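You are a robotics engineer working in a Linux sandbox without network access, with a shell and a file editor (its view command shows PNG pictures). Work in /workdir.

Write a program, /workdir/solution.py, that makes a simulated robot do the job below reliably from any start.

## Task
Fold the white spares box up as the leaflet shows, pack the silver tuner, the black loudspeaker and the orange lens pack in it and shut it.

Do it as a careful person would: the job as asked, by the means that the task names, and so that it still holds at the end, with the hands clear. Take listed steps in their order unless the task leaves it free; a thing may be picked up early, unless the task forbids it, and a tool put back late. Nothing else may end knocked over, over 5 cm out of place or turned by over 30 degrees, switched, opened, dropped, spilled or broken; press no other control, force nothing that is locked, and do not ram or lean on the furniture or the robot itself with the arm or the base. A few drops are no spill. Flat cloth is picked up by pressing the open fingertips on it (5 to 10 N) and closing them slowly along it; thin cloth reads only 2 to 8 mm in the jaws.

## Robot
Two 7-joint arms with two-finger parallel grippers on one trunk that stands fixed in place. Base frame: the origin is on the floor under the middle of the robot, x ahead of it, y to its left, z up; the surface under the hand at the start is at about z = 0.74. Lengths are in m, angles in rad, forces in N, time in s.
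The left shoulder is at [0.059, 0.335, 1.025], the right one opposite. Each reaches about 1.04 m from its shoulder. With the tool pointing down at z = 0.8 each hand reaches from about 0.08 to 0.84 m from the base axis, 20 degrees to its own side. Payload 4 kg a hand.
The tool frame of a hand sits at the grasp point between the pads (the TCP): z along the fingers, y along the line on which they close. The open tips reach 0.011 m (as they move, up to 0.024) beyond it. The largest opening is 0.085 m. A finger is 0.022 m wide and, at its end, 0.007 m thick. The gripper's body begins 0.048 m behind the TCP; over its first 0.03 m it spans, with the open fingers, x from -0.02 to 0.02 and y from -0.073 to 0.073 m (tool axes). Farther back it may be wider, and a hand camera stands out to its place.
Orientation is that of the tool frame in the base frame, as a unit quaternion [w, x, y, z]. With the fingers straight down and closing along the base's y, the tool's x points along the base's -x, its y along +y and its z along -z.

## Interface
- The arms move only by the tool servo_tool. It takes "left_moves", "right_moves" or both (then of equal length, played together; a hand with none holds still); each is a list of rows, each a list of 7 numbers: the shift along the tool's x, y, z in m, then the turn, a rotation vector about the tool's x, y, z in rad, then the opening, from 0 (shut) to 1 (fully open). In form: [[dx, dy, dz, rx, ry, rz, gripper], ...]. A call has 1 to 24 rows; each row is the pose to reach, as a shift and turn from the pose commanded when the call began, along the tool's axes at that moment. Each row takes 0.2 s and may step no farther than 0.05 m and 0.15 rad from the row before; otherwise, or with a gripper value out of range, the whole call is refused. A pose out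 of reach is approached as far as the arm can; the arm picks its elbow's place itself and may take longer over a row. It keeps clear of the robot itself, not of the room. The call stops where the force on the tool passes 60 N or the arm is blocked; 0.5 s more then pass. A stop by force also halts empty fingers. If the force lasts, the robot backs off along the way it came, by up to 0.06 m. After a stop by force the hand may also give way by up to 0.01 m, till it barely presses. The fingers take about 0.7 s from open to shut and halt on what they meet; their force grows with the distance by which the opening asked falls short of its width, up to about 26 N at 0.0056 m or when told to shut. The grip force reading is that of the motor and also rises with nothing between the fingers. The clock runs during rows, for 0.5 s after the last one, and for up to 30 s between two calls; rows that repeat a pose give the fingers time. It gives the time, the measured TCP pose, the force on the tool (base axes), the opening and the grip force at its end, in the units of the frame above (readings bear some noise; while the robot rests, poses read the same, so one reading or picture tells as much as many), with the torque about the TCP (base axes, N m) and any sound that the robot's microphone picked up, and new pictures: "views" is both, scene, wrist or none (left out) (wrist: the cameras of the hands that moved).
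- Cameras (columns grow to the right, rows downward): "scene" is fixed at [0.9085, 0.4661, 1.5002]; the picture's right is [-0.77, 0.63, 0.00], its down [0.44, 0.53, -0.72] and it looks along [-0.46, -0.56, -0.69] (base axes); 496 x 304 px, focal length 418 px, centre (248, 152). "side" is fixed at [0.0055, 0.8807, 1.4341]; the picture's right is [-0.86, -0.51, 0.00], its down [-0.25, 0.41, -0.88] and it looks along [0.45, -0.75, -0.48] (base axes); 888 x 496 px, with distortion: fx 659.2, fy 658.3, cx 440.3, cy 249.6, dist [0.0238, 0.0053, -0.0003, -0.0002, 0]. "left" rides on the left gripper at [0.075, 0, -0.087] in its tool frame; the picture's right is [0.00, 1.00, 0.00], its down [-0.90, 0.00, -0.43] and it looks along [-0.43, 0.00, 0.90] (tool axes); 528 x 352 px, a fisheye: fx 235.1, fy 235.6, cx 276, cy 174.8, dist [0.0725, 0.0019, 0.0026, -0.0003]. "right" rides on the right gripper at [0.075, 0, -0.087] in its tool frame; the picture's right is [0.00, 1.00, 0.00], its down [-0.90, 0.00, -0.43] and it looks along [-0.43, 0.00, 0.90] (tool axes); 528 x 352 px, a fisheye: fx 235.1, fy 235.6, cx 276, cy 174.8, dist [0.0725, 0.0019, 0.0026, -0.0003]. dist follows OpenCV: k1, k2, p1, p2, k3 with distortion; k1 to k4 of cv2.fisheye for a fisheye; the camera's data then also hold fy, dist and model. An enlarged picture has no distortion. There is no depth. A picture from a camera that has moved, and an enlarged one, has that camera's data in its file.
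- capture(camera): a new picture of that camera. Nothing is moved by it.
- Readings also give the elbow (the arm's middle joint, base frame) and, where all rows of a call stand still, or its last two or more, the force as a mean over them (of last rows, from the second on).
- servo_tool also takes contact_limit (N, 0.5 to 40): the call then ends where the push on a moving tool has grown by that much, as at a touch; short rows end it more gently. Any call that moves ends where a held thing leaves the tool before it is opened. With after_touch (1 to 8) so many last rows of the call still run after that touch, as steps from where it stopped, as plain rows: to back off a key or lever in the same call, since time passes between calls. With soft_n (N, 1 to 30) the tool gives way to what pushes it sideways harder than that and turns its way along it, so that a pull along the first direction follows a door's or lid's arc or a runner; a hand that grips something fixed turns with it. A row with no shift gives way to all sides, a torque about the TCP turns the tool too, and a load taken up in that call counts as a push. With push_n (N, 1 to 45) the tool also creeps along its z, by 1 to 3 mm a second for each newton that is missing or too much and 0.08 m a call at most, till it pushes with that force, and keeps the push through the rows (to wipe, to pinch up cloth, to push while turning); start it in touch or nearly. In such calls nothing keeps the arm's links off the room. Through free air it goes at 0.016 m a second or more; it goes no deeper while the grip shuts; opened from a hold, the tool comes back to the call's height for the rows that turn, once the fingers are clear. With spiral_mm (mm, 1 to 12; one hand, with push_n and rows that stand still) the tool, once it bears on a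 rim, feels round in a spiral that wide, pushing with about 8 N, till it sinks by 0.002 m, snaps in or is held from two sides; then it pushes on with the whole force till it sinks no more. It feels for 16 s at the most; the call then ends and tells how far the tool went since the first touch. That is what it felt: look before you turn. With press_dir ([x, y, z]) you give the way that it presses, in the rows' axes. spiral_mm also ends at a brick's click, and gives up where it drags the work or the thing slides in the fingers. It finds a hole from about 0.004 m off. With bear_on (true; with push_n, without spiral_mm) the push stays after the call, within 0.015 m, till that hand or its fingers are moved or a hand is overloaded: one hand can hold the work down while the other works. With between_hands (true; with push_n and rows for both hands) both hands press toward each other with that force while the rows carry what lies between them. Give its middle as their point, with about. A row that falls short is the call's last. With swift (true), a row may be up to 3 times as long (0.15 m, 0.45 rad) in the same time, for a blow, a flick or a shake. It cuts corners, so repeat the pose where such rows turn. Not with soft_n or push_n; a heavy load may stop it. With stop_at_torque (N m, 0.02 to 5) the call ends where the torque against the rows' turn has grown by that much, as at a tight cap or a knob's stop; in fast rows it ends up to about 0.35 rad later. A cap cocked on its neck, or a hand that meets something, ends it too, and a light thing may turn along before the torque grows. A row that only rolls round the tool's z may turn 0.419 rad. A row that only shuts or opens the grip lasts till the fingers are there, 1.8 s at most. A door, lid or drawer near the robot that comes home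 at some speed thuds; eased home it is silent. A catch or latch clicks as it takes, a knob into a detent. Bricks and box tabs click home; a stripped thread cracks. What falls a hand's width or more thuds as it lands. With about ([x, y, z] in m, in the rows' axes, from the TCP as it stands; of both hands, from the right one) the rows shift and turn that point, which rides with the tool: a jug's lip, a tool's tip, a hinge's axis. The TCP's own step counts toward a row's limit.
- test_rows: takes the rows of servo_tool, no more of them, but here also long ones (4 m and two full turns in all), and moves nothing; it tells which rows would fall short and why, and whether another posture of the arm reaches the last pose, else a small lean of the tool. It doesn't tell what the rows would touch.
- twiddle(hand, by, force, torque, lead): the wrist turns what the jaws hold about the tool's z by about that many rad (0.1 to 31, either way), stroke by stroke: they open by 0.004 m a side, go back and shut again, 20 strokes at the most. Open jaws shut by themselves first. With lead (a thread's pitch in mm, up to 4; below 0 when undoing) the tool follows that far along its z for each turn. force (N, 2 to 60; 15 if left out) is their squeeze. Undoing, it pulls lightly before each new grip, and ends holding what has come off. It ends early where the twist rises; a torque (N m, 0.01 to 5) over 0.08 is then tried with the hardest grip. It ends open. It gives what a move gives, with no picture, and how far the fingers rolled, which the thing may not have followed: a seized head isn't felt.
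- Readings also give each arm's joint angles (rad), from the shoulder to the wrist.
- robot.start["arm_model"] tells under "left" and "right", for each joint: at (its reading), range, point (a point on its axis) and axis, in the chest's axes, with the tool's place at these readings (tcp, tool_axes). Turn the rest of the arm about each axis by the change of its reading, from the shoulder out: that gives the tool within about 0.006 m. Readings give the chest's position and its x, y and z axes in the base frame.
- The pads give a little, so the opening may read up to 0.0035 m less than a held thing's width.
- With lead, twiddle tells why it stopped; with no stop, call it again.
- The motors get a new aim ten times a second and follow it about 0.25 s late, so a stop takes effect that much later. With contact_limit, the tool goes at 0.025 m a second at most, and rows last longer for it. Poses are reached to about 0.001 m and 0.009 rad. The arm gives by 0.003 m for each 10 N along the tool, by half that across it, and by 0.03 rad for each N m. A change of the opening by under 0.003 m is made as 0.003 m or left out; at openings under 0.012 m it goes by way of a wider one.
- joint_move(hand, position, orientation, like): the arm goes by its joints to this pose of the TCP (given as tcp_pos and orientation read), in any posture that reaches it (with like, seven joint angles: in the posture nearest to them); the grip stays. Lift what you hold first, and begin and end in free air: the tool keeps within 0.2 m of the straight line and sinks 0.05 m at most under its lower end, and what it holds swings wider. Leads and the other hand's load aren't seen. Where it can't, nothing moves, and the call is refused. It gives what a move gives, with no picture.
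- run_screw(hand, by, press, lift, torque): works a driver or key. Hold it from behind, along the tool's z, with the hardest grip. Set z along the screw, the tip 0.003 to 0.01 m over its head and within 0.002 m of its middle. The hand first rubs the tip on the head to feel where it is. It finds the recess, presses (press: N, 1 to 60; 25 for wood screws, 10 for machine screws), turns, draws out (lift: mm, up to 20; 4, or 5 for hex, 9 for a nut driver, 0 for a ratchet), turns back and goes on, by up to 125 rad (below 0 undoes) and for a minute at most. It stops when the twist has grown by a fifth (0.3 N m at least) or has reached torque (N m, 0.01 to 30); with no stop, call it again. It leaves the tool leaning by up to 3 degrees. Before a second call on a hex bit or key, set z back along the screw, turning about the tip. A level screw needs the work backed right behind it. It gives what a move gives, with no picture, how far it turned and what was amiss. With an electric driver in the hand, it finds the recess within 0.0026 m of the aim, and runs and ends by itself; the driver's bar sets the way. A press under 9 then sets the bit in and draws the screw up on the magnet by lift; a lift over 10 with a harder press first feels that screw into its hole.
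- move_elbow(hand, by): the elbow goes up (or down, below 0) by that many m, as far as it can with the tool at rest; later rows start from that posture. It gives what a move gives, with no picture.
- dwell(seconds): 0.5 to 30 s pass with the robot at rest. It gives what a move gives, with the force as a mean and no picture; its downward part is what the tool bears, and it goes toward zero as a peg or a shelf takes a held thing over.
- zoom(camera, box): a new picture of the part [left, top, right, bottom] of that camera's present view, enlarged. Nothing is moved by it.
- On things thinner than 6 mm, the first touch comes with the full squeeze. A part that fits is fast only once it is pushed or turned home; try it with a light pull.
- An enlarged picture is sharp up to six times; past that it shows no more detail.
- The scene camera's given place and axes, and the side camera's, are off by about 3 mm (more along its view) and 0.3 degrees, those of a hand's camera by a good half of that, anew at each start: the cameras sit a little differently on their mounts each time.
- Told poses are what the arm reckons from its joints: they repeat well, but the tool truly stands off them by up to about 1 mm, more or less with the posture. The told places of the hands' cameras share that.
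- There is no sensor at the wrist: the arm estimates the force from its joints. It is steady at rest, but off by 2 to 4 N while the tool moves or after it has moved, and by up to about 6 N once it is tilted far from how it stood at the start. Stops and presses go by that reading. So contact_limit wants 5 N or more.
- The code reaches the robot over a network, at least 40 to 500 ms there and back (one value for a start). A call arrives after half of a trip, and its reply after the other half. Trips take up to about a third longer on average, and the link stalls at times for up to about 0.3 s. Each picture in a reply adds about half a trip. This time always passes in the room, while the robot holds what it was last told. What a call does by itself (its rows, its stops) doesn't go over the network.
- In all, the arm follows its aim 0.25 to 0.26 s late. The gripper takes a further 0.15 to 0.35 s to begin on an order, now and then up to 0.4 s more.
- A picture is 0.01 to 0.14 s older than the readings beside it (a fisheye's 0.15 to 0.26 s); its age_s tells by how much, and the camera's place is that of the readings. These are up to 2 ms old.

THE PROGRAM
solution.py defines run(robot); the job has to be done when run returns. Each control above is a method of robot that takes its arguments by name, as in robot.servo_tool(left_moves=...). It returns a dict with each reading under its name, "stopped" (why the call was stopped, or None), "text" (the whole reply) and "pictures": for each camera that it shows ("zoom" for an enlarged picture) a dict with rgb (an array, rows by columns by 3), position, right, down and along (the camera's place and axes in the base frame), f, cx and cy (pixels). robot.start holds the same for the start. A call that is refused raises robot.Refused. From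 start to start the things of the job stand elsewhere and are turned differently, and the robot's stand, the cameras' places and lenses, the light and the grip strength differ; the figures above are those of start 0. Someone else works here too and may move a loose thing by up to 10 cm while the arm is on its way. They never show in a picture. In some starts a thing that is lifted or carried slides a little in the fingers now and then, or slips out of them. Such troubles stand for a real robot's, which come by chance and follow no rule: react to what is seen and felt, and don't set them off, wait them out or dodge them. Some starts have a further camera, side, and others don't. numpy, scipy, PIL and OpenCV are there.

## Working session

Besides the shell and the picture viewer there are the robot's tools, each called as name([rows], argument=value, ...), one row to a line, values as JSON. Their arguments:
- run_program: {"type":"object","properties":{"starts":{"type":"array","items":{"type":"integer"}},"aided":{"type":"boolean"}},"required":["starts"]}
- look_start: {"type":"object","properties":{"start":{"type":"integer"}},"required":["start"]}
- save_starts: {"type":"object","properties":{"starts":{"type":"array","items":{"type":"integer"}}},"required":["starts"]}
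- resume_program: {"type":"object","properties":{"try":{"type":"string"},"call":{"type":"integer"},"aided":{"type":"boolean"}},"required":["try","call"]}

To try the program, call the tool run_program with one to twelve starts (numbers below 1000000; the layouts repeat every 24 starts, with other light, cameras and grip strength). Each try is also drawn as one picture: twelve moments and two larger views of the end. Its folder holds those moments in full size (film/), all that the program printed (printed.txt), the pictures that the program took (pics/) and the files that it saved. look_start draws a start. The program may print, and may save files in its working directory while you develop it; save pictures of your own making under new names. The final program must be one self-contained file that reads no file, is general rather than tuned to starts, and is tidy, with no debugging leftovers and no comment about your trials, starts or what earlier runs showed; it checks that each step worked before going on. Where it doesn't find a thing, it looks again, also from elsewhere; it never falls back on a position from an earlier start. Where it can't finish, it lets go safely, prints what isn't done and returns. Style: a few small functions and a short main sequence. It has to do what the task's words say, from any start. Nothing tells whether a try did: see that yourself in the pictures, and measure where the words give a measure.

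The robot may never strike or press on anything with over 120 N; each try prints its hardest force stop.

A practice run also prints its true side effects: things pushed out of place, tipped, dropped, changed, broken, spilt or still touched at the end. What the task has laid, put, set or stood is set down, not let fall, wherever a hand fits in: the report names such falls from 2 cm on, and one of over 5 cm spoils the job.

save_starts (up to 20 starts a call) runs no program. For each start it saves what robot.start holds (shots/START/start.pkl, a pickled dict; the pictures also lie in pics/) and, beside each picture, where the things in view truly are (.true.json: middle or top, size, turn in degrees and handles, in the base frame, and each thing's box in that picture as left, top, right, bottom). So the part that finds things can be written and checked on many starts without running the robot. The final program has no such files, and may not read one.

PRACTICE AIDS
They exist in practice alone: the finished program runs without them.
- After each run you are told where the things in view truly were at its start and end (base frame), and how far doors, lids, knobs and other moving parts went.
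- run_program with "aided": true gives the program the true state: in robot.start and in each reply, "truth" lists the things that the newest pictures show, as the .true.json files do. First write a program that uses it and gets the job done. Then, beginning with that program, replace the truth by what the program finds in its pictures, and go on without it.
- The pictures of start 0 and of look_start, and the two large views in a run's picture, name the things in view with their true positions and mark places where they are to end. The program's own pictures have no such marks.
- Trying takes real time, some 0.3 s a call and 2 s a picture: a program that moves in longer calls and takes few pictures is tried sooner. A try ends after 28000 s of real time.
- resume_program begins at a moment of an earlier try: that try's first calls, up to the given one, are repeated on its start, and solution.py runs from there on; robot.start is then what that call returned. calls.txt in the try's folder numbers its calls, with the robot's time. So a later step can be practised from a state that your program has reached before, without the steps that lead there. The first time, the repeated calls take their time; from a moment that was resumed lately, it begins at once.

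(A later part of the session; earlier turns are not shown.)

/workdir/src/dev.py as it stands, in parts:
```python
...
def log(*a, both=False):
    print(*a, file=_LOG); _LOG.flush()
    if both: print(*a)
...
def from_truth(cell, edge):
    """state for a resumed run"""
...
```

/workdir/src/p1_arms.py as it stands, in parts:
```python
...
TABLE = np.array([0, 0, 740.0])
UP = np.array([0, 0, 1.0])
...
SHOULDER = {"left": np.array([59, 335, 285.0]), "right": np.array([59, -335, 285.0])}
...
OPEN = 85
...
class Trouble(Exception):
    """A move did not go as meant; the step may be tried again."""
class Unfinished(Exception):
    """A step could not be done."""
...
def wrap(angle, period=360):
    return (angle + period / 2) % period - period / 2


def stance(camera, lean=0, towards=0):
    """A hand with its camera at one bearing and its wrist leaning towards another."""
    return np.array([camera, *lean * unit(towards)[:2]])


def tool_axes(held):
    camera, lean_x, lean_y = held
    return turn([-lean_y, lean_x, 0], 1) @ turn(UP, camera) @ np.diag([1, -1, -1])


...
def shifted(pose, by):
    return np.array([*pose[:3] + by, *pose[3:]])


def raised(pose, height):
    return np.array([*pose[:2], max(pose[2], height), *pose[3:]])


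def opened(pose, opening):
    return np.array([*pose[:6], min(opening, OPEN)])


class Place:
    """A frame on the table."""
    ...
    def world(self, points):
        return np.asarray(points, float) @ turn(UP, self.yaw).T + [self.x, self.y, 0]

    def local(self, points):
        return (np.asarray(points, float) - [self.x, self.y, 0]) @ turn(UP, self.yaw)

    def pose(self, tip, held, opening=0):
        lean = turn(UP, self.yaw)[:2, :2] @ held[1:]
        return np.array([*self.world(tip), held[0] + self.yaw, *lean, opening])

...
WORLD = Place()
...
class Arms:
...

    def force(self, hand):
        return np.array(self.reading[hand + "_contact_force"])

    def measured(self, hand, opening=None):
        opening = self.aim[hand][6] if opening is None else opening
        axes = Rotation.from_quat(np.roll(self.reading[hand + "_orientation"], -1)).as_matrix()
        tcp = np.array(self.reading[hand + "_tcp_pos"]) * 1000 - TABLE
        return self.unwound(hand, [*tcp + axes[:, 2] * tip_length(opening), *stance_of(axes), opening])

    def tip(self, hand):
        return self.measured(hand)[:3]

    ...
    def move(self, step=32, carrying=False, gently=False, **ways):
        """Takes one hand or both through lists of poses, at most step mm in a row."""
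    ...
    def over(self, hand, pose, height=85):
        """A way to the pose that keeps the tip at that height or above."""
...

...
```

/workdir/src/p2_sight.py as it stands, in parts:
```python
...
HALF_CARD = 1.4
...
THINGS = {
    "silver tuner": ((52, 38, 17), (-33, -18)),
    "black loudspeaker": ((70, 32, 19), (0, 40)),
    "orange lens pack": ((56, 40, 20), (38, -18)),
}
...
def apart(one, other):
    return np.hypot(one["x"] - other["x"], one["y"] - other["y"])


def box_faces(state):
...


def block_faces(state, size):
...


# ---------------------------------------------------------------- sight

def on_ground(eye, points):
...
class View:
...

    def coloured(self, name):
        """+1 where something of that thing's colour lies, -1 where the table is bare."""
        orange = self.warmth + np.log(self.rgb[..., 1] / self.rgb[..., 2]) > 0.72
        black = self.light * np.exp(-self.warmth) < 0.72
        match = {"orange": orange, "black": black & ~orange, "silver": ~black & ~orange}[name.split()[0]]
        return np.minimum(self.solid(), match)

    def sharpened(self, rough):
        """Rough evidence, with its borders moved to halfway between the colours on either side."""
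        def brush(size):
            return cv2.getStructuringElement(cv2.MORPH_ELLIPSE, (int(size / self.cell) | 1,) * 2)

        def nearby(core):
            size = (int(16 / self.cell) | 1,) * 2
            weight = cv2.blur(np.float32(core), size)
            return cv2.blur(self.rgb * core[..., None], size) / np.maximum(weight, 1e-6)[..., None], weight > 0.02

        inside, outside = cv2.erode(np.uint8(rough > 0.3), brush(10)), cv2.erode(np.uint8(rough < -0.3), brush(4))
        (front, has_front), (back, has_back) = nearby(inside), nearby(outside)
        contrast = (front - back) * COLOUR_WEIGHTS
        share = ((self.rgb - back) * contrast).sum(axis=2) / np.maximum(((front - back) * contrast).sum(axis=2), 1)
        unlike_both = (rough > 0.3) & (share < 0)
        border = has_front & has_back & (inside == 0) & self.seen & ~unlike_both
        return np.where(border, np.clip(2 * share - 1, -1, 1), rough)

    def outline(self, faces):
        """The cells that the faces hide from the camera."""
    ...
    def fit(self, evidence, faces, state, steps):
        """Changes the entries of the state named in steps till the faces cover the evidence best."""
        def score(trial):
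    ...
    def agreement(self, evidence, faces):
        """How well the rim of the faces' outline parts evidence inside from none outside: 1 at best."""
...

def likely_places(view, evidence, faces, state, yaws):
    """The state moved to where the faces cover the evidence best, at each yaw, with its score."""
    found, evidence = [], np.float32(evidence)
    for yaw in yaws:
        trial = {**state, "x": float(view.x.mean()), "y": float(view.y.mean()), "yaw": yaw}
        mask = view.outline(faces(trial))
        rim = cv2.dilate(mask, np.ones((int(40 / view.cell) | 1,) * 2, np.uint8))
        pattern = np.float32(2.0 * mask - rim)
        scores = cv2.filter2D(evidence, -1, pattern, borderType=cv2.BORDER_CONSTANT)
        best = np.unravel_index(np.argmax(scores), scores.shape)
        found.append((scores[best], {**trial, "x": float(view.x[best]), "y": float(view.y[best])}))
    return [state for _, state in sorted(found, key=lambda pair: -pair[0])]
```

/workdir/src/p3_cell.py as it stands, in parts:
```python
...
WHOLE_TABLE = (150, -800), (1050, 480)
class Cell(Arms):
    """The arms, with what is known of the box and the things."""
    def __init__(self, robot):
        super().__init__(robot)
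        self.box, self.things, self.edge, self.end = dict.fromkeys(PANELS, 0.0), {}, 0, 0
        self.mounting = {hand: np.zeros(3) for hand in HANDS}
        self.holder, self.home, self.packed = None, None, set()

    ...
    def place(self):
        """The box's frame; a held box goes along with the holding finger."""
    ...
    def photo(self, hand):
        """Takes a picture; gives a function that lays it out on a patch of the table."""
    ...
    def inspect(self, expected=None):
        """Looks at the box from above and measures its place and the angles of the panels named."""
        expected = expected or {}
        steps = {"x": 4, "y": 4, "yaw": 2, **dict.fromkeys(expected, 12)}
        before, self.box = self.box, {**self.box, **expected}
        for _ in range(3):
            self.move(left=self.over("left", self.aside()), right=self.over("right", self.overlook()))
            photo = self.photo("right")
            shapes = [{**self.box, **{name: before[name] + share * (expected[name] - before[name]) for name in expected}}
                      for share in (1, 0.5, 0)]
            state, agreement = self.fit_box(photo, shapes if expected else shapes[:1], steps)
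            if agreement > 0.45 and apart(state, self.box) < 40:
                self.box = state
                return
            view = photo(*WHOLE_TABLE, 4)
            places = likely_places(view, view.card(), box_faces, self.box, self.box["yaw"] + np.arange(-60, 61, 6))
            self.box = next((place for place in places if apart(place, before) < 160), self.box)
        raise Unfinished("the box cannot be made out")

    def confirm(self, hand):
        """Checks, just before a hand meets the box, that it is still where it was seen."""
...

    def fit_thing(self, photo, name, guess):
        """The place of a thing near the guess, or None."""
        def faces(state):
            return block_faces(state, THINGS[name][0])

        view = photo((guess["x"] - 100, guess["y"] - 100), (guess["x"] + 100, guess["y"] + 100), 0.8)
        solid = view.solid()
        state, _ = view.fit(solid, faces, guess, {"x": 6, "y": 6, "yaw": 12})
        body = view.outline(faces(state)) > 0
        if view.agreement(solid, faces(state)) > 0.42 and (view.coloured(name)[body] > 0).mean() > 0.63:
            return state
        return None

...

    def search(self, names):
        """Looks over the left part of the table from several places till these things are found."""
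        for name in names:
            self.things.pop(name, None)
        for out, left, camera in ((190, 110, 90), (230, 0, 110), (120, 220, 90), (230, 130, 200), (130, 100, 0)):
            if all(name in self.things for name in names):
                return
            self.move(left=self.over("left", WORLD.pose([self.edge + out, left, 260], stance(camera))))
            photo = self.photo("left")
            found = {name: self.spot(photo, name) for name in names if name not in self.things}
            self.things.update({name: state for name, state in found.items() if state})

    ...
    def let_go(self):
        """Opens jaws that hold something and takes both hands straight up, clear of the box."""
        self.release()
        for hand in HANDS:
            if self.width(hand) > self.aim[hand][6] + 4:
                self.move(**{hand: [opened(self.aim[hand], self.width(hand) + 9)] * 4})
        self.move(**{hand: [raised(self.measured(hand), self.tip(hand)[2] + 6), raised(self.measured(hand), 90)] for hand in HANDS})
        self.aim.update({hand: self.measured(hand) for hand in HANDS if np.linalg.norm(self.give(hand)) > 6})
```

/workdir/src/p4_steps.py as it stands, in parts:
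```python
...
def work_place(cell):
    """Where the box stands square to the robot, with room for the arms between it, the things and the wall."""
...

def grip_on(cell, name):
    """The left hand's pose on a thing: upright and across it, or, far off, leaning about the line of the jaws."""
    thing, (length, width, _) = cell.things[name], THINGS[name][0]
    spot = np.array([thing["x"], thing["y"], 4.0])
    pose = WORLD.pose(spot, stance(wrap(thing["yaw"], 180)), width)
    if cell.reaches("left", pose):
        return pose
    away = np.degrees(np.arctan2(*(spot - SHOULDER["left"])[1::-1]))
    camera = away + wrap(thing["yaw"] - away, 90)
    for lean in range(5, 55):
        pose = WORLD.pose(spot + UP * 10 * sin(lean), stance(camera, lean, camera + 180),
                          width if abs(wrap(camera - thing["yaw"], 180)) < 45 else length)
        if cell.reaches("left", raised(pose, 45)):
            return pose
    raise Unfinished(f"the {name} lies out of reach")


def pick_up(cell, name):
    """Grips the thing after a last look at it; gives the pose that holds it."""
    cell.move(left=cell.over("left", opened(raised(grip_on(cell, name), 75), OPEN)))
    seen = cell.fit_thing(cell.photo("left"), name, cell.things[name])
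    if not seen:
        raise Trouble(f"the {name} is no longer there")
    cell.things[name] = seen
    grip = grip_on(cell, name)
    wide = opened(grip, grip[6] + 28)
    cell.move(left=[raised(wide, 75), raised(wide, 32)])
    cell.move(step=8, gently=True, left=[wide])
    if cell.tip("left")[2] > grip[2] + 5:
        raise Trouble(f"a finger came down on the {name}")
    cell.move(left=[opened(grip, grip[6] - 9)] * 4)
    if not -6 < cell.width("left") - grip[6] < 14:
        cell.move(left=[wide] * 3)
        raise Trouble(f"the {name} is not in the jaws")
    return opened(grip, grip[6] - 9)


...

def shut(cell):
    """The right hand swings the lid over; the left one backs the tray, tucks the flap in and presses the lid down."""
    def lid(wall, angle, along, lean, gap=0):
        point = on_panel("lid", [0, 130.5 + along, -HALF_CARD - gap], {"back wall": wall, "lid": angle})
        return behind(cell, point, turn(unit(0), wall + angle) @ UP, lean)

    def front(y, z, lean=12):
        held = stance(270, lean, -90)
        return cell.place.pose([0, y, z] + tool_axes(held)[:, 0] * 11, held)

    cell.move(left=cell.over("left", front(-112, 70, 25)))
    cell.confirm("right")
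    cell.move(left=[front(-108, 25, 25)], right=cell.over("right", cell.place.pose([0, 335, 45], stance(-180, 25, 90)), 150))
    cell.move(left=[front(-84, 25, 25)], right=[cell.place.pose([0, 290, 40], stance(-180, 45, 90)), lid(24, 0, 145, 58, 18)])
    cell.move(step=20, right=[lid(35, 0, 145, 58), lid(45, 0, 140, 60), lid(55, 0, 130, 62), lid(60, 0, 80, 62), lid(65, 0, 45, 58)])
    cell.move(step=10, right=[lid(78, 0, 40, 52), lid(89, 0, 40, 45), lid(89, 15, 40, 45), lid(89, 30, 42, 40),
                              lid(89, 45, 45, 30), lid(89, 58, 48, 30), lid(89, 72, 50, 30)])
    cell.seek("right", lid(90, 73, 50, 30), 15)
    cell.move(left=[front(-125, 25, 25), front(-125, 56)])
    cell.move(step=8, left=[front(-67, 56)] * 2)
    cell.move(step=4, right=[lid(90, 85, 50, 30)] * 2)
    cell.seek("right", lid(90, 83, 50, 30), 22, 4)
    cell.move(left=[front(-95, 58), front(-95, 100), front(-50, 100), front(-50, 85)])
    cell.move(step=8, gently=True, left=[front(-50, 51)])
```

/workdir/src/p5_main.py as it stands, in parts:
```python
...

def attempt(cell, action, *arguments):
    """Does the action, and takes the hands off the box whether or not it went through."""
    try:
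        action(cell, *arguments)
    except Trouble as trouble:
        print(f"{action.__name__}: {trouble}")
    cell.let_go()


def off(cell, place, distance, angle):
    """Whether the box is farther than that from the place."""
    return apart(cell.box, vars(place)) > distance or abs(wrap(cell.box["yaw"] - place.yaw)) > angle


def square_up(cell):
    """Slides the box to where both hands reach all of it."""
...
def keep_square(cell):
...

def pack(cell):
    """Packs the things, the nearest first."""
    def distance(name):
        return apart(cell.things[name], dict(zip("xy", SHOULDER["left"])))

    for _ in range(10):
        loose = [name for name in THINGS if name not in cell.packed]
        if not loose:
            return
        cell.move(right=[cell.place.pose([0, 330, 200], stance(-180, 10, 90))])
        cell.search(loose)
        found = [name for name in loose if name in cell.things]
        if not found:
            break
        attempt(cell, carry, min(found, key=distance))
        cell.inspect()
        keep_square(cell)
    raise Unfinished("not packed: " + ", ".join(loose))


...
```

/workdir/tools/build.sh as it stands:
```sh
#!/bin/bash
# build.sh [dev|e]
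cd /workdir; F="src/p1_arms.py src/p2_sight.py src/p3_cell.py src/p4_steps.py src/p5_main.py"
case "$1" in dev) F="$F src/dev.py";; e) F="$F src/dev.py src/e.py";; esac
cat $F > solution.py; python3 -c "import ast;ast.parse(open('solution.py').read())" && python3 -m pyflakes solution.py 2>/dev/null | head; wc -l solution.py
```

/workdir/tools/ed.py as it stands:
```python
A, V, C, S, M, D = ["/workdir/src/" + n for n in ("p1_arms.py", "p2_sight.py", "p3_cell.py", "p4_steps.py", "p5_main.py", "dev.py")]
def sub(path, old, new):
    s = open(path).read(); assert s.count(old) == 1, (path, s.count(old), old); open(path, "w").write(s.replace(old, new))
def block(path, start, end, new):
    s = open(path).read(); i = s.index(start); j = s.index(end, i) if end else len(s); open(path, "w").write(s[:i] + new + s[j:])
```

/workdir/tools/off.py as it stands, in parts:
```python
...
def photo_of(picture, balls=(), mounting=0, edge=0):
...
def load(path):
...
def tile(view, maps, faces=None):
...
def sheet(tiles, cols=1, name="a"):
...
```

```bash
cd /workdir; cat runs/098_start36/log.txt | cut -c1-200; cat > src/e.py <<'E'
def run(robot):
    cell = Cell(robot); from_truth(cell, 300)
    cell.aim["left"] = cell.measured("left", 31)
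    goal = opened(cell.place.pose([38, -18, 70], stance(180)), 31)
    try:
        cell.move(step=46, carrying=True, left=[raised(cell.aim["left"], 70), goal])
        cell.move(step=8, carrying=True, gently=True, left=[shifted(goal, -UP * 65)])
    except Trouble as t:
        print(t)
    cell.let_go(); cell.inspect()
E
sh tools/build.sh e
```

```text
resumed {'base': 0, 'front wall': 89, 'wall top': 85, 'inner wall': 94, 'back wall': 90, 'lid': -1, 'flap': 52, 'near side': 89, 'near front ear': 90, 'near back ear': 90, 'near wing': 97, 'far side':
   > stopped in row 10 (left hand): the held thing left the tool; the commanded pose is now the measured one
[2] 463s run:1203 EXC stopped in row 10 (left hand): the held thing left the tool;: L[20,-72,70]F[0,1,1]w29 R[-3,329,199]F[-1,-2,0]w0 box[0,0,1]y0t0 F=52 FFE=90 FW=89 WT=85 IW=94 FS=89 NFE=90 NS=89 NB
[3] 464s let_go:616: L[20,-73,90]F[1,2,-1]w32 R[-3,329,199]F[-1,-1,-1]w0 box[0,0,1]y0t0 
[4] 470s inspect:516: L[1,-269,150]F[-2,-1,1]w0 R[42,90,200]F[0,-1,0]w0 box[0,0,1]y0t0 FW=99 NW=97 
[5] FIT inspect:520 q0.18 at 443.3,-47.7,164.8 err -8.6,-10.7,-15.2 
[6] 472s inspect:516: L[1,-269,151]F[-3,1,0]w0 R[42,90,200]F[-1,-2,-1]w0 box[-22,29,1]y0t0 
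[7] FIT inspect:520 q0.50 at 453.8,-33.0,181.0 err 1.9,4.2,1.0 
1207 solution.py
```

resume_program(try="097_start36", call=232, aided=true)

```text
start 36: the program ran to its end; ended at 476 s after 9 calls; force stops 0; side effects: none; picture: runs/099_start36/film.png
truly, at the start (base frame, m): white spares box middle [0.489, -0.119, 0.741], turned 174.0 degrees; silver tuner middle [0.489, 0.126, 0.748], turned -63.0 degrees; white spares box inside top [0.489, -0.121, 0.743], turned 174.0 degrees; black loudspeaker middle [0.386, 0.191, 0.749], turned -32.0 degrees; orange lens pack middle [0.58, 0.196, 0.75], turned -175.0 degrees; white spares box left side middle [0.6, -0.131, 0.741], turned to 0.0 degrees (shut 90.0, open 0.0); white spares box back wall middle [0.478, -0.225, 0.741], turned to -0.0 degrees (shut 90.0, open 0.0); white spares box left back ear middle [0.589, -0.236, 0.741], turned to 0.0 degrees (shut 90.0, open 0.0); white spares box front wall middle [0.501, -0.013, 0.741], turned to -0.0 degrees (shut 90.0, open 0.0); white spares box right side middle [0.379, -0.107, 0.741], turned to 0.0 degrees (shut 90.0, open 0.0); white spares box left front ear middle [0.611, -0.024, 0.741], turned to -0.0 degrees (shut 90.0, open 0.0); white spares box wall top middle [0.504, 0.015, 0.741], turned to -0.0 degrees (shut 90.0, open 0.0); white spares box right back ear middle [0.368, -0.212, 0.741], turned to 0.0 degrees (shut 90.0, open 0.0); white spares box lid middle [0.467, -0.325, 0.741], turned to 0.0 degrees (shut 90.0, open 0.0); white spares box inner wall middle [0.507, 0.042, 0.741], turned to 0.0 degrees (shut 90.0, open 0.0); white spares box left lid wing middle [0.567, -0.339, 0.741], turned to 0.0 degrees (shut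 90.0, open 0.0)
truly, at the end (base frame, m): white spares box middle [0.452, -0.037, 0.741], turned 180.0 degrees; silver tuner middle [0.494, -0.018, 0.751], turned 0.0 degrees; white spares box inside top [0.452, -0.039, 0.743], turned 180.0 degrees; black loudspeaker middle [0.454, -0.075, 0.752], turned 0.0 degrees; orange lens pack middle [0.416, -0.018, 0.753], turned 180.0 degrees; white spares box right back ear middle [0.392, -0.117, 0.766], turned to 85.5 degrees (shut 90.0, open 0.0); white spares box right lid wing middle [0.372, -0.23, 0.809], turned to 96.7 degrees (shut 90.0, open 0.0); white spares box right side middle [0.365, -0.037, 0.766], turned to 89.3 degrees (shut 90.0, open 0.0); black panel frame middle [0.416, 0.415, 0.744], turned -90.0 degrees; white spares box back wall middle [0.452, -0.141, 0.751], turned to 23.5 degrees (shut 90.0, open 0.0); white spares box lid middle [0.451, -0.234, 0.791], turned to -0.8 degrees (shut 90.0, open 0.0); white spares box wall top middle [0.452, 0.042, 0.791], turned to 85.2 degrees (shut 90.0, open 0.0); white spares box left back ear middle [0.511, -0.117, 0.766], turned to 87.2 degrees (shut 90.0, open 0.0); white spares box inner wall middle [0.452, 0.038, 0.767], turned to 94.0 degrees (shut 90.0, open 0.0); white spares box left lid wing middle [0.531, -0.23, 0.809], turned to 98.7 degrees (shut 90.0, open 0.0); white spares box front wall middle [0.452, 0.045, 0.766], turned to 89.4 degrees (shut 90.0, open 0.0)
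truly, parts that move: white spares box left side turns from 90 (shut) to 0 (open) degrees: 0 at the start, 0 to 89.3 on the way, 89.3 at the end; white spares box back wall turns from 90 (shut) to 0 (open) degrees: -0 at the start, -0 to 23.5 on the way, 23.5 at the end; white spares box left back ear turns from 90 (shut) to 0 (open) degrees: 0 at the start, 0 to 87.2 on the way, 87.2 at the end; white spares box front wall turns from 90 (shut) to 0 (open) degrees: -0 at the start, -0 to 89.4 on the way, 89.4 at the end; white spares box right side turns from 90 (shut) to 0 (open) degrees: 0 at the start, 0 to 89.3 on the way, 89.3 at the end; white spares box left front ear turns from 90 (shut) to 0 (open) degrees: -0 at the start, -0 to 89.6 on the way, 89.6 at the end; white spares box wall top turns from 90 (shut) to 0 (open) degrees: -0 at the start, -0 to 85.2 on the way, 85.2 at the end; white spares box right back ear turns from 90 (shut) to 0 (open) degrees: 0 at the start, 0 to 85.5 on the way, 85.5 at the end
```

```bash
cd /workdir; cat > tools/t13.py <<'E'
"""difference of successive overlook photos while packing"""
import sys; sys.path.insert(0, "/workdir/tools")
from off import *
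T=[]
for run in sys.argv[1:]:
    L=[]
    for p in sorted(glob.glob(f"/workdir/runs/{run}/photo*.pkl")):
        d,c,ph=load(p)
        if d["caller"]=="inspect" and d["box"]["flap"]>20 and d["box"]["lid"]<45 and d["place"]: L.append((d,c,ph))
    for (d0,c0,p0),(d1,c1,p1) in list(zip(L,L[1:]))[:4]:
        b0,b1=d0["place"],d1["place"]
        if np.hypot(b0[0]-b1[0],b0[1]-b1[1])>10: continue
        v0,v1=(p((b[0]-110,b[1]-110),(b[0]+109.5,b[1]+109.5),1) for p,b in ((p0,b0),(p1,b1)))
        old,new=(cv2.morphologyEx(np.log(cv2.blur(v.rgb,(2,2))),cv2.MORPH_GRADIENT,np.ones((3,3))).max(axis=2) for v in (v0,v1))
        fresh=np.clip((new-cv2.dilate(old,np.ones((7,7))))/0.04-1,-1,1)
        e=cv2.morphologyEx(cv2.medianBlur(fresh,3),cv2.MORPH_CLOSE,np.ones((35,35)),borderType=cv2.BORDER_CONSTANT,borderValue=-1)
        def inside(d,n):
            t=d["truth"][n]; l=Place(*d["place"]).local([t["centre"][0]*1000,t["centre"][1]*1000,0]); return abs(l[0])<85 and abs(l[1])<80
        news=[n for n in THINGS if inside(d1,n) and not inside(d0,n)]; name=(news or ["silver tuner"])[0]
        faces=lambda s: block_faces(s,THINGS[name][0])
        g=likely_places(v1,e,faces,{},range(0,180,15))[0]; s,_=v1.fit(e,faces,g,{"x":6,"y":6,"yaw":12}); t=d1["truth"][name]
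        print(run,news,f"q{v1.agreement(e,faces(s)):.2f} m{e[v1.outline(faces(s))>0].mean():.2f}",f"err {s['x']-t['centre'][0]*1000:.1f} {s['y']-t['centre'][1]*1000:.1f} {wrap(s['yaw']-t['yaw'],180):.0f}" if news else "")
        T.append(tile(v1,[fresh,e],faces(s)))
sheet(T[:10],2)
E
python3 tools/t13.py 097_start26 097_start27 097_start30 095_start10 095_start5 097_start36 095_start23 090_start16 090_start19 089_start0
```

```text
097_start26 ['silver tuner'] q0.00 m-0.98 err -99.6 -49.9 -45
097_start26 [] q0.07 m-0.58 
097_start26 ['black loudspeaker'] q0.46 m1.00 err 2.1 0.1 -3
097_start26 ['orange lens pack'] q0.01 m-0.98 err 93.4 -86.1 -45
097_start27 ['silver tuner'] q0.00 mnan err -83.6 -162.4 23
097_start27 ['orange lens pack'] q-0.00 m-0.99 err 82.9 -77.4 -43
097_start27 [] q0.03 m-0.80 
097_start27 ['black loudspeaker'] q0.37 m0.99 err 3.0 0.9 5
097_start30 ['silver tuner'] q0.01 m-0.88 err -91.9 -64.0 -33
097_start30 [] q0.01 m-0.98 
097_start30 ['black loudspeaker'] q0.43 m1.00 err 1.4 0.5 4
097_start30 ['orange lens pack'] q0.00 m-0.99 err 95.1 -74.0 40
095_start10 ['black loudspeaker'] q0.46 m1.00 err 1.9 0.6 -2
095_start10 ['silver tuner'] q0.00 m-0.95 err -73.4 32.9 70
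095_start10 ['orange lens pack'] q0.37 m0.79 err -0.4 -4.9 -3
095_start5 [] q0.02 m-0.88 
095_start5 ['silver tuner'] q0.03 m-0.90 err -95.6 -86.1 56
095_start5 ['orange lens pack'] q0.33 m1.00 err -1.4 0.4 2
095_start5 [] q0.03 m-0.81 
097_start36 ['black loudspeaker'] q0.30 m0.99 err 5.4 -0.5 3
097_start36 ['silver tuner'] q0.01 m-0.94 err -91.6 -31.5 -45
097_start36 [] q0.02 m-0.92 
095_start23 ['orange lens pack'] q0.31 m0.69 err -1.8 -1.3 3
095_start23 ['silver tuner'] q0.00 m-0.98 err -59.9 -79.0 33
095_start23 [] q0.03 m-0.89 
095_start23 ['black loudspeaker'] q0.30 m0.99 err -0.6 8.5 -27
090_start16 ['silver tuner', 'black loudspeaker', 'orange lens pack'] q0.11 m1.00 err -45.9 -60.3 0
090_start19 ['silver tuner', 'black loudspeaker', 'orange lens pack'] q0.16 m0.95 err 9.1 -5.7 -84
089_start0 ['silver tuner', 'black loudspeaker', 'orange lens pack'] q0.16 m1.00 err -33.6 -57.9 4/workdir/tools/t13.py:22: RuntimeWarning: Mean of empty slice.
  print(run,news,f"q{v1.agreement(e,faces(s)):.2f} m{e[v1.outline(faces(s))>0].mean():.2f}",f"err {s['x']-t['centre'][0]*1000:.1f} {s['y']-t['centre'][1]*1000:.1f} {wrap(s['yaw']-t['yaw'],180):.0f}" if news else "")
numpy/_core/_methods.py:144: RuntimeWarning: invalid value encountered in divide
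  ret = ret.dtype.type(ret / rcount)
```

View /workdir/view/a.png

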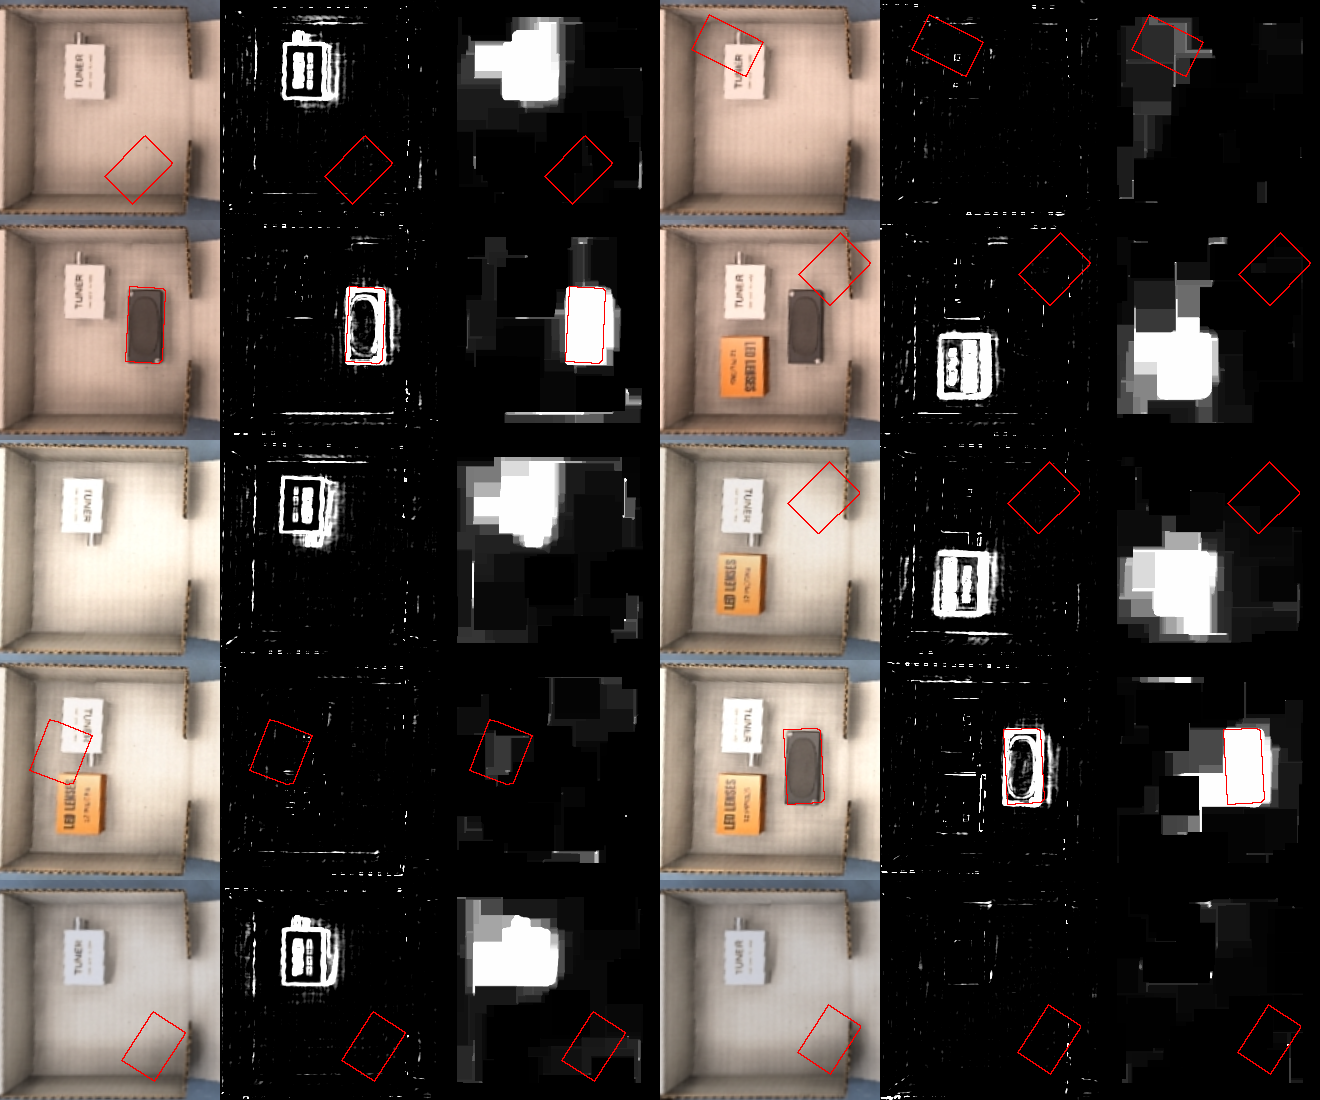

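```bash
cd /workdir; python3 - <<'E'
s=open('tools/t13.py').read()
s=s.replace("fresh=np.clip((new-cv2.dilate(old,np.ones((7,7))))/0.04-1,-1,1)","fresh=np.clip((new-cv2.dilate(old,np.ones((7,7))))/0.1-0.4,0,1)")
import re
s=re.sub(r"        e=cv2.morph.*\n","        e=fresh\n",s)
s=s.replace("[fresh,e]","[e]").replace("sheet(T[:10],2)","sheet(T[:15],3)")
open('tools/t13.py','w').write(s)
E
python3 tools/t13.py 097_start26 097_start27 097_start30 095_start10 095_start5 097_start36 095_start23
```

```text
097_start26 ['silver tuner'] q0.18 m0.44 err 4.6 2.1 -6
097_start26 [] q0.01 m0.02 
097_start26 ['black loudspeaker'] q0.32 m0.45 err 2.1 0.0 0
097_start26 ['orange lens pack'] q0.23 m0.66 err 0.4 -0.4 0
097_start27 ['silver tuner'] q0.11 m0.41 err -3.1 -7.1 -30
097_start27 ['orange lens pack'] q0.25 m0.64 err 2.0 0.9 -4
097_start27 [] q0.01 m0.02 
097_start27 ['black loudspeaker'] q0.31 m0.44 err 3.0 2.9 -1
097_start30 ['silver tuner'] q0.18 m0.41 err 5.6 2.5 -6
097_start30 [] q0.00 m0.04 
097_start30 ['black loudspeaker'] q0.26 m0.42 err 1.1 0.4 1
097_start30 ['orange lens pack'] q0.27 m0.66 err 0.6 1.8 -2
095_start10 ['black loudspeaker'] q0.15 m0.48 err 1.9 -5.3 1
095_start10 ['silver tuner'] q0.13 m0.41 err -3.4 -8.4 -20
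095_start10 ['orange lens pack'] q0.16 m0.37 err -1.1 -7.4 0
095_start5 [] q0.00 m0.00 
095_start5 ['silver tuner'] q0.12 m0.40 err -5.1 -5.3 -17
095_start5 ['orange lens pack'] q0.14 m0.37 err -2.1 -5.6 -1
095_start5 [] q0.00 m0.00 
097_start36 ['black loudspeaker'] q0.26 m0.43 err 2.4 1.4 0
097_start36 ['silver tuner'] q0.13 m0.32 err 6.6 -1.5 57
097_start36 [] q0.00 m0.00 
095_start23 ['orange lens pack'] q0.22 m0.33 err -3.1 -0.0 0
095_start23 ['silver tuner'] q0.10 m0.37 err -0.9 -5.0 -9
095_start23 [] q0.00 m0.00 
095_start23 ['black loudspeaker'] q0.29 m0.44 err 1.1 1.0 1
```

```bash
cd /workdir; python3 - <<'E'
import sys; sys.path.insert(0,'tools')
from ed import *
sub(V,'''def likely_places(view, evidence, faces, state, yaws):
    """The state moved to where the faces cover the evidence best, at each yaw, with its score."""''','''def likely_places(view, evidence, faces, state, yaws, margin=20):
    """For each yaw, the state moved to where the evidence lies in the faces and not round them; the best first."""''')
sub(V,"int(40 / view.cell) | 1","int(2 * margin / view.cell) | 1")
s=open('tools/t13.py').read()
s=s.replace("faces=lambda s: block_faces(s,THINGS[name][0])","faces=lambda s: [np.roll(block_faces(s,THINGS[name][0])[0]+UP*3,i,axis=0)[:2] for i in range(4)]")
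s=s.replace('range(0,180,15))[0]; s,_=v1.fit(e,faces,g,{"x":6,"y":6,"yaw":12})','range(0,180,4),0)[0]; s,_=v1.fit(e,faces,g,{"x":3,"y":3})')
s=s.replace("/0.1-0.4,0,1)","/0.2-0.2,0,1)")
open('tools/t13.py','w').write(s)
E
python3 tools/t13.py 097_start26 097_start27 097_start30 095_start10 095_start5 097_start36 095_start23
```

```text
097_start26 ['silver tuner'] q0.00 m0.89 err -5.0 -0.9 0
097_start26 [] q0.00 m0.00 
097_start26 ['black loudspeaker'] q0.00 m0.99 err 0.9 -0.9 0
097_start26 ['orange lens pack'] q0.00 m0.80 err 0.9 -0.9 0
097_start27 ['silver tuner'] q0.00 m0.87 err 7.7 0.1 2
097_start27 ['orange lens pack'] q0.00 m0.77 err 1.4 0.4 2
097_start27 [] q0.00 m0.02 
097_start27 ['black loudspeaker'] q0.00 m0.98 err 2.6 0.1 2
097_start30 ['silver tuner'] q0.00 m0.77 err -5.9 0.5 0
097_start30 [] q0.00 m0.12 
097_start30 ['black loudspeaker'] q0.00 m0.99 err 1.4 0.0 1
097_start30 ['orange lens pack'] q0.00 m0.80 err 0.6 -0.5 1
095_start10 ['black loudspeaker'] q0.00 m1.00 err 0.6 -0.4 1
095_start10 ['silver tuner'] q0.00 m0.62 err 6.6 -0.9 1
095_start10 ['orange lens pack'] q0.00 m0.62 err 2.1 -0.9 -4
095_start5 [] q0.00 m0.00 
095_start5 ['silver tuner'] q0.00 m0.55 err 4.1 -0.1 -1
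095_start5 ['orange lens pack'] q0.00 m0.57 err 0.6 -0.1 -1
095_start5 [] q0.00 m0.00 
097_start36 ['black loudspeaker'] q0.00 m0.99 err 3.4 -0.1 0
097_start36 ['silver tuner'] q0.00 m0.70 err -3.4 1.5 0
097_start36 [] q0.00 m0.00 
095_start23 ['orange lens pack'] q0.00 m0.57 err 1.9 0.2 0
095_start23 ['silver tuner'] q0.00 m0.55 err 6.1 -0.2 0
095_start23 [] q0.00 m0.01 
095_start23 ['black loudspeaker'] q0.00 m0.99 err -0.6 1.0 0
```

```bash
cd /workdir; cp -r src src_099; python3 - <<'E'
import sys; sys.path.insert(0,'tools')
from ed import *
sub(V,'''# ---------------------------------------------------------------- sight
''','''def top_edges(state, size):
    top = block_faces(state, size)[0] + UP * 2 * HALF_CARD
    return [top[[corner - 1, corner]] for corner in range(4)]


# ---------------------------------------------------------------- sight
''')
block(V,"    def coloured(self, name):","    def sharpened",'''    def coloured(self, colour):
        """+1 where something of that colour lies, -1 where the table is bare."""
        orange = self.warmth + np.log(self.rgb[..., 1] / self.rgb[..., 2]) > 0.72
        black = self.light * np.exp(-self.warmth) < 0.72
        return np.minimum(self.solid(), {"orange": orange, "black": black & ~orange, "silver": ~black & ~orange}[colour])

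    def colour(self, body):
        """The colour of what lies in these cells; glare may whiten much of it."""
        for colour, least in (("orange", 0.15), ("black", 0.55), ("silver", 0.6)):
            if (self.coloured(colour)[body] > 0).mean() > least:
                return colour
        return None

    def edges(self):
        """How sharply the colour changes in each cell."""
        return cv2.morphologyEx(np.log(cv2.blur(self.rgb, (2, 2))), cv2.MORPH_GRADIENT, np.ones((3, 3))).max(axis=2)

''')
block(C,"    def fit_thing(self","    def search(self",'''    def round_box(self, photo, low, high, cell):
        """A patch of the table, with the part that the box hides left out."""
        view = photo(low, high, cell)
        view.seen &= cv2.dilate(view.outline(box_faces(self.box)), np.ones((int(6 / cell) | 1,) * 2)) == 0
        return view

    def fit_thing(self, photo, name, guess):
        """The place of a thing near the guess, or None."""
        faces = partial(block_faces, size=THINGS[name][0])
        view = self.round_box(photo, (guess["x"] - 100, guess["y"] - 100), (guess["x"] + 100, guess["y"] + 100), 0.8)
        solid = view.solid()
        state, _ = view.fit(solid, faces, guess, {"x": 6, "y": 6, "yaw": 12})
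        body = view.outline(faces(state)) > 0
        if view.agreement(solid, faces(state)) > 0.42 and view.seen[body].mean() > 0.7:
            return state if view.colour(body & view.seen) == name.split()[0] else None
        return None

    def spot(self, photo, name):
        """The place of a thing that lies on the table anywhere in the photo, or None."""
        view = self.round_box(photo, *WHOLE_TABLE, 4)
        evidence = view.coloured(name.split()[0])
        for _ in range(2):
            guess = likely_places(view, evidence, partial(block_faces, size=THINGS[name][0]), {}, range(0, 180, 15))[0]
            state = self.fit_thing(photo, name, guess)
            if state:
                return state
            evidence[np.hypot(view.x - guess["x"], view.y - guess["y"]) < 35] = -1
        return None

    def newcomer(self, earlier, name):
        """The place of a thing that has come to lie in the box since that earlier look, or None."""
        if apart(earlier[1], self.box) > 15:
            return None
        old, new = (photo((box["x"] - 110, box["y"] - 110), (box["x"] + 109.5, box["y"] + 109.5), 1) for photo, box in (earlier, self.look))
        fresh = np.clip((new.edges() - cv2.dilate(old.edges(), np.ones((7, 7)))) / 0.2 - 0.2, 0, 1)
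        faces = partial(top_edges, size=THINGS[name][0])
        state, _ = new.fit(fresh, faces, likely_places(new, fresh, faces, {}, range(0, 180, 4), 0)[0], {"x": 3, "y": 3})
        return state if fresh[new.outline(faces(state)) > 0].mean() > 0.3 else None

''')
sub(A,"import re\n","import re\nfrom functools import partial\n")
sub(C,"                self.box = state\n                return","                self.box, self.look = state, (photo, dict(state))\n                return")
sub(C,"self.holder, self.home, self.packed = None, None, set()","self.holder, self.home, self.look, self.packed = None, None, None, set()")
block(S,"def pick_up(cell, name):","def shut(cell):",'''def grasp(cell, grip):
    """Comes down round a thing and grips it."""
    wide = opened(grip, grip[6] + 28)
    cell.move(left=cell.over("left", raised(wide, 60), 75))
    cell.move(step=8, gently=True, left=[wide])
    if cell.tip("left")[2] > grip[2] + 7:
        raise Trouble("a finger came down on something")
    cell.move(left=[opened(grip, SQUEEZE)] * 5)
    if not cell.holds("left"):
        raise Trouble("nothing is in the jaws")


def take_to(cell, goal):
    """Takes the thing in the left hand to the goal, by way of the box's front, and lowers it till it bears."""
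    front = cell.place.world([0, -130, 70])
    cell.move(step=25, carrying=True, left=[raised(cell.aim["left"], 70), np.array([*front, *goal[3:]]), raised(goal, 70)])
    cell.confirm("right")
    cell.move(step=8, carrying=True, gently=True, left=[goal])
    if cell.tip("left")[2] > goal[2] + 26:
        raise Trouble("something is in the way")
    if not cell.holds("left"):
        raise Trouble("the thing has slipped")


def move_thing(cell, grip, goal):
    """Grips a thing and sets it down at the goal or, failing that, back where it was."""
    grasp(cell, grip)
    try:
        take_to(cell, opened(goal, SQUEEZE))
    except Trouble:
        if cell.holds("left"):
            cell.move(step=25, carrying=True, left=cell.over("left", opened(raised(grip, 60), SQUEEZE), 70))
            cell.move(step=8, gently=True, left=[opened(grip, SQUEEZE)])
        raise


def clear_spot(cell, name, grip):
    """The pose that sets a thing down in front of the box, away from the others."""
    def room(spot):
        return min([90] + [apart(thing, dict(zip("xy", spot))) for other, thing in cell.things.items() if other != name])

    spot = max((cell.place.world([x, -165, grip[2] - 3]) for x in (0, -70, 50, -130)), key=room)
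    return np.array([*spot, *grip[3:]])


def carry(cell, name):
    """After a last look at the thing, puts it into the box or, if it lies far off, down in front of the box."""
    cell.move(left=cell.over("left", opened(raised(grip_on(cell, name), 75), OPEN)))
    seen = cell.fit_thing(cell.photo("left"), name, cell.things[name])
    if not seen:
        raise Trouble(f"the {name} is no longer there")
    cell.things[name] = seen
    grip = grip_on(cell, name)
    if grip[4:6].any():
        return move_thing(cell, grip, clear_spot(cell, name, grip))
    move_thing(cell, grip, cell.place.pose([*THINGS[name][1], 5], stance(180)))
    cell.packed.add(name)


def take_out(cell, name, thing):
    """Takes a thing out of the box, with the jaws along the line that keeps them farther from the walls."""
    def spread(pose):
        return abs(cell.place.local(pose[:3] + np.outer([-0.5, 0.5], tool_axes(pose[3:6])[:, 1]) * pose[6])).max()

    length, width, _ = THINGS[name][0]
    grip = min((WORLD.pose([thing["x"], thing["y"], 7], stance(wrap(thing["yaw"] + across, 180)), size)
                for across, size in ((0, width), (90, length))), key=spread)
    move_thing(cell, grip, clear_spot(cell, name, grip))


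''')
sub(S,"def grip_on(cell, name):","SQUEEZE = 6  # the opening asked of jaws that hold a thing\n\n\ndef grip_on(cell, name):")
sub(A,'''    def force(self, hand):''','''    def holds(self, hand):
        return self.width(hand) > self.aim[hand][6] + 6

    def force(self, hand):''')
sub(C,"if self.width(hand) > self.aim[hand][6] + 4:","if self.holds(hand):")
block(M,"def attempt(","def off(",'''def attempt(cell, action, *arguments):
    """Does the action and takes the hands off the box; tells whether it went through."""
    try:
        action(cell, *arguments)
        return True
    except Trouble as trouble:
        print(f"{action.__name__}: {trouble}")
        return False
    finally:
        cell.let_go()


''')
block(M,"def pack(cell):","def run(",'''def stow(cell, name):
    """Carries a thing; tells whether that went through. One that drops into the box is taken out to be packed anew."""
    earlier, done = cell.look, attempt(cell, carry, name)
    cell.inspect()
    dropped = not done and cell.newcomer(earlier, name)
    if dropped:
        taken = attempt(cell, take_out, name, dropped)
        cell.inspect()
        if not taken and cell.newcomer(earlier, name):
            cell.packed.add(name)
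    return done


def pack(cell):
    """Packs the things: first those that gave the least trouble, and of these the nearest."""
    failures = dict.fromkeys(THINGS, 0)
    for _ in range(14):
        loose = [name for name in THINGS if name not in cell.packed]
        if not loose:
            return
        keep_square(cell)
        cell.move(right=[cell.place.pose([0, 330, 200], stance(-180, 10, 90))])
        cell.search(loose)
        if not cell.things:
            break
        if cell.box["y"] > work_place(cell).y + 25:
            square_up(cell)
            continue
        name = min(cell.things, key=lambda name: (failures[name], apart(cell.things[name], dict(zip("xy", SHOULDER["left"])))))
        failures[name] += not stow(cell, name)
    raise Unfinished("not packed: " + ", ".join(loose))


def close(cell):
    square_up(cell)
    attempt(cell, press_front)
    for _ in range(5):
        keep_square(cell)
        attempt(cell, shut)
        cell.inspect({"back wall": 88, "lid": 92, "flap": 88})
        if cell.box["back wall"] + cell.box["lid"] > 175:
            return
    raise Unfinished("the lid would not stay down")


''')
sub(C,'''        for name in names:
            self.things.pop(name, None)
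''','''        self.things = {}
''')
E
sh tools/build.sh dev; python3 tools/t11.py 089 09
```

```text
1274 solution.py
Counter({'ok': 251, 'inside': 84, 'BAD': 5, 'NONE': 5})
089_start17/photo239 silver tuner search BAD 9.0 -3
089_start17/photo263 silver tuner search NONE 763 -94
089_start17/photo265 silver tuner search BAD 4.4 -13
089_start17/photo276 silver tuner search NONE 761 -99
089_start17/photo288 silver tuner search NONE 759 -105
089_start17/photo290 silver tuner search BAD 4.9 -10
089_start17/photo301 silver tuner search NONE 756 -110
089_start6/photo005 silver tuner search BAD 9.4 1
090_start16/photo007 black loudspeaker search NONE 589 147
090_start16/photo208 silver tuner pick_up BAD 9.6 2
```

```bash
cd /workdir; cat > tools/t14.py <<'E'
"""false finds: hide the true thing, then spot it"""
import sys; sys.path.insert(0, "/workdir/tools")
from off import *
from multiprocessing import Pool
def one(p):
    d=pickle.load(open(p,"rb"))
    if d["caller"]!="search" or "x" not in d["box"]: return []
    d,c,ph=load(p); out=[]
    for name in THINGS:
        t=d["truth"].get(name)
        if not t: continue
        ph=photo_of(d["picture"],d["balls"]+[(np.array(t["centre"])*1000-TABLE,42)],d["mounting"],d["edge"])
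        s=c.spot(ph,name); out.append((p[14:-4],name,s and [round(s[k]) for k in ("x","y","yaw")],[round(a*1000) for a in t["centre"][:2]]))
    return out
if __name__=="__main__":
    R=sum(Pool(2).map(one,sorted(sum((glob.glob(f"/workdir/runs/{a}*/photo*.pkl") for a in sys.argv[1:]),[]))),[])
    print(len(R))
    for r in R:
        if r[2]: print(*r)
E
python3 tools/t14.py 089 09
```

```text
288
```

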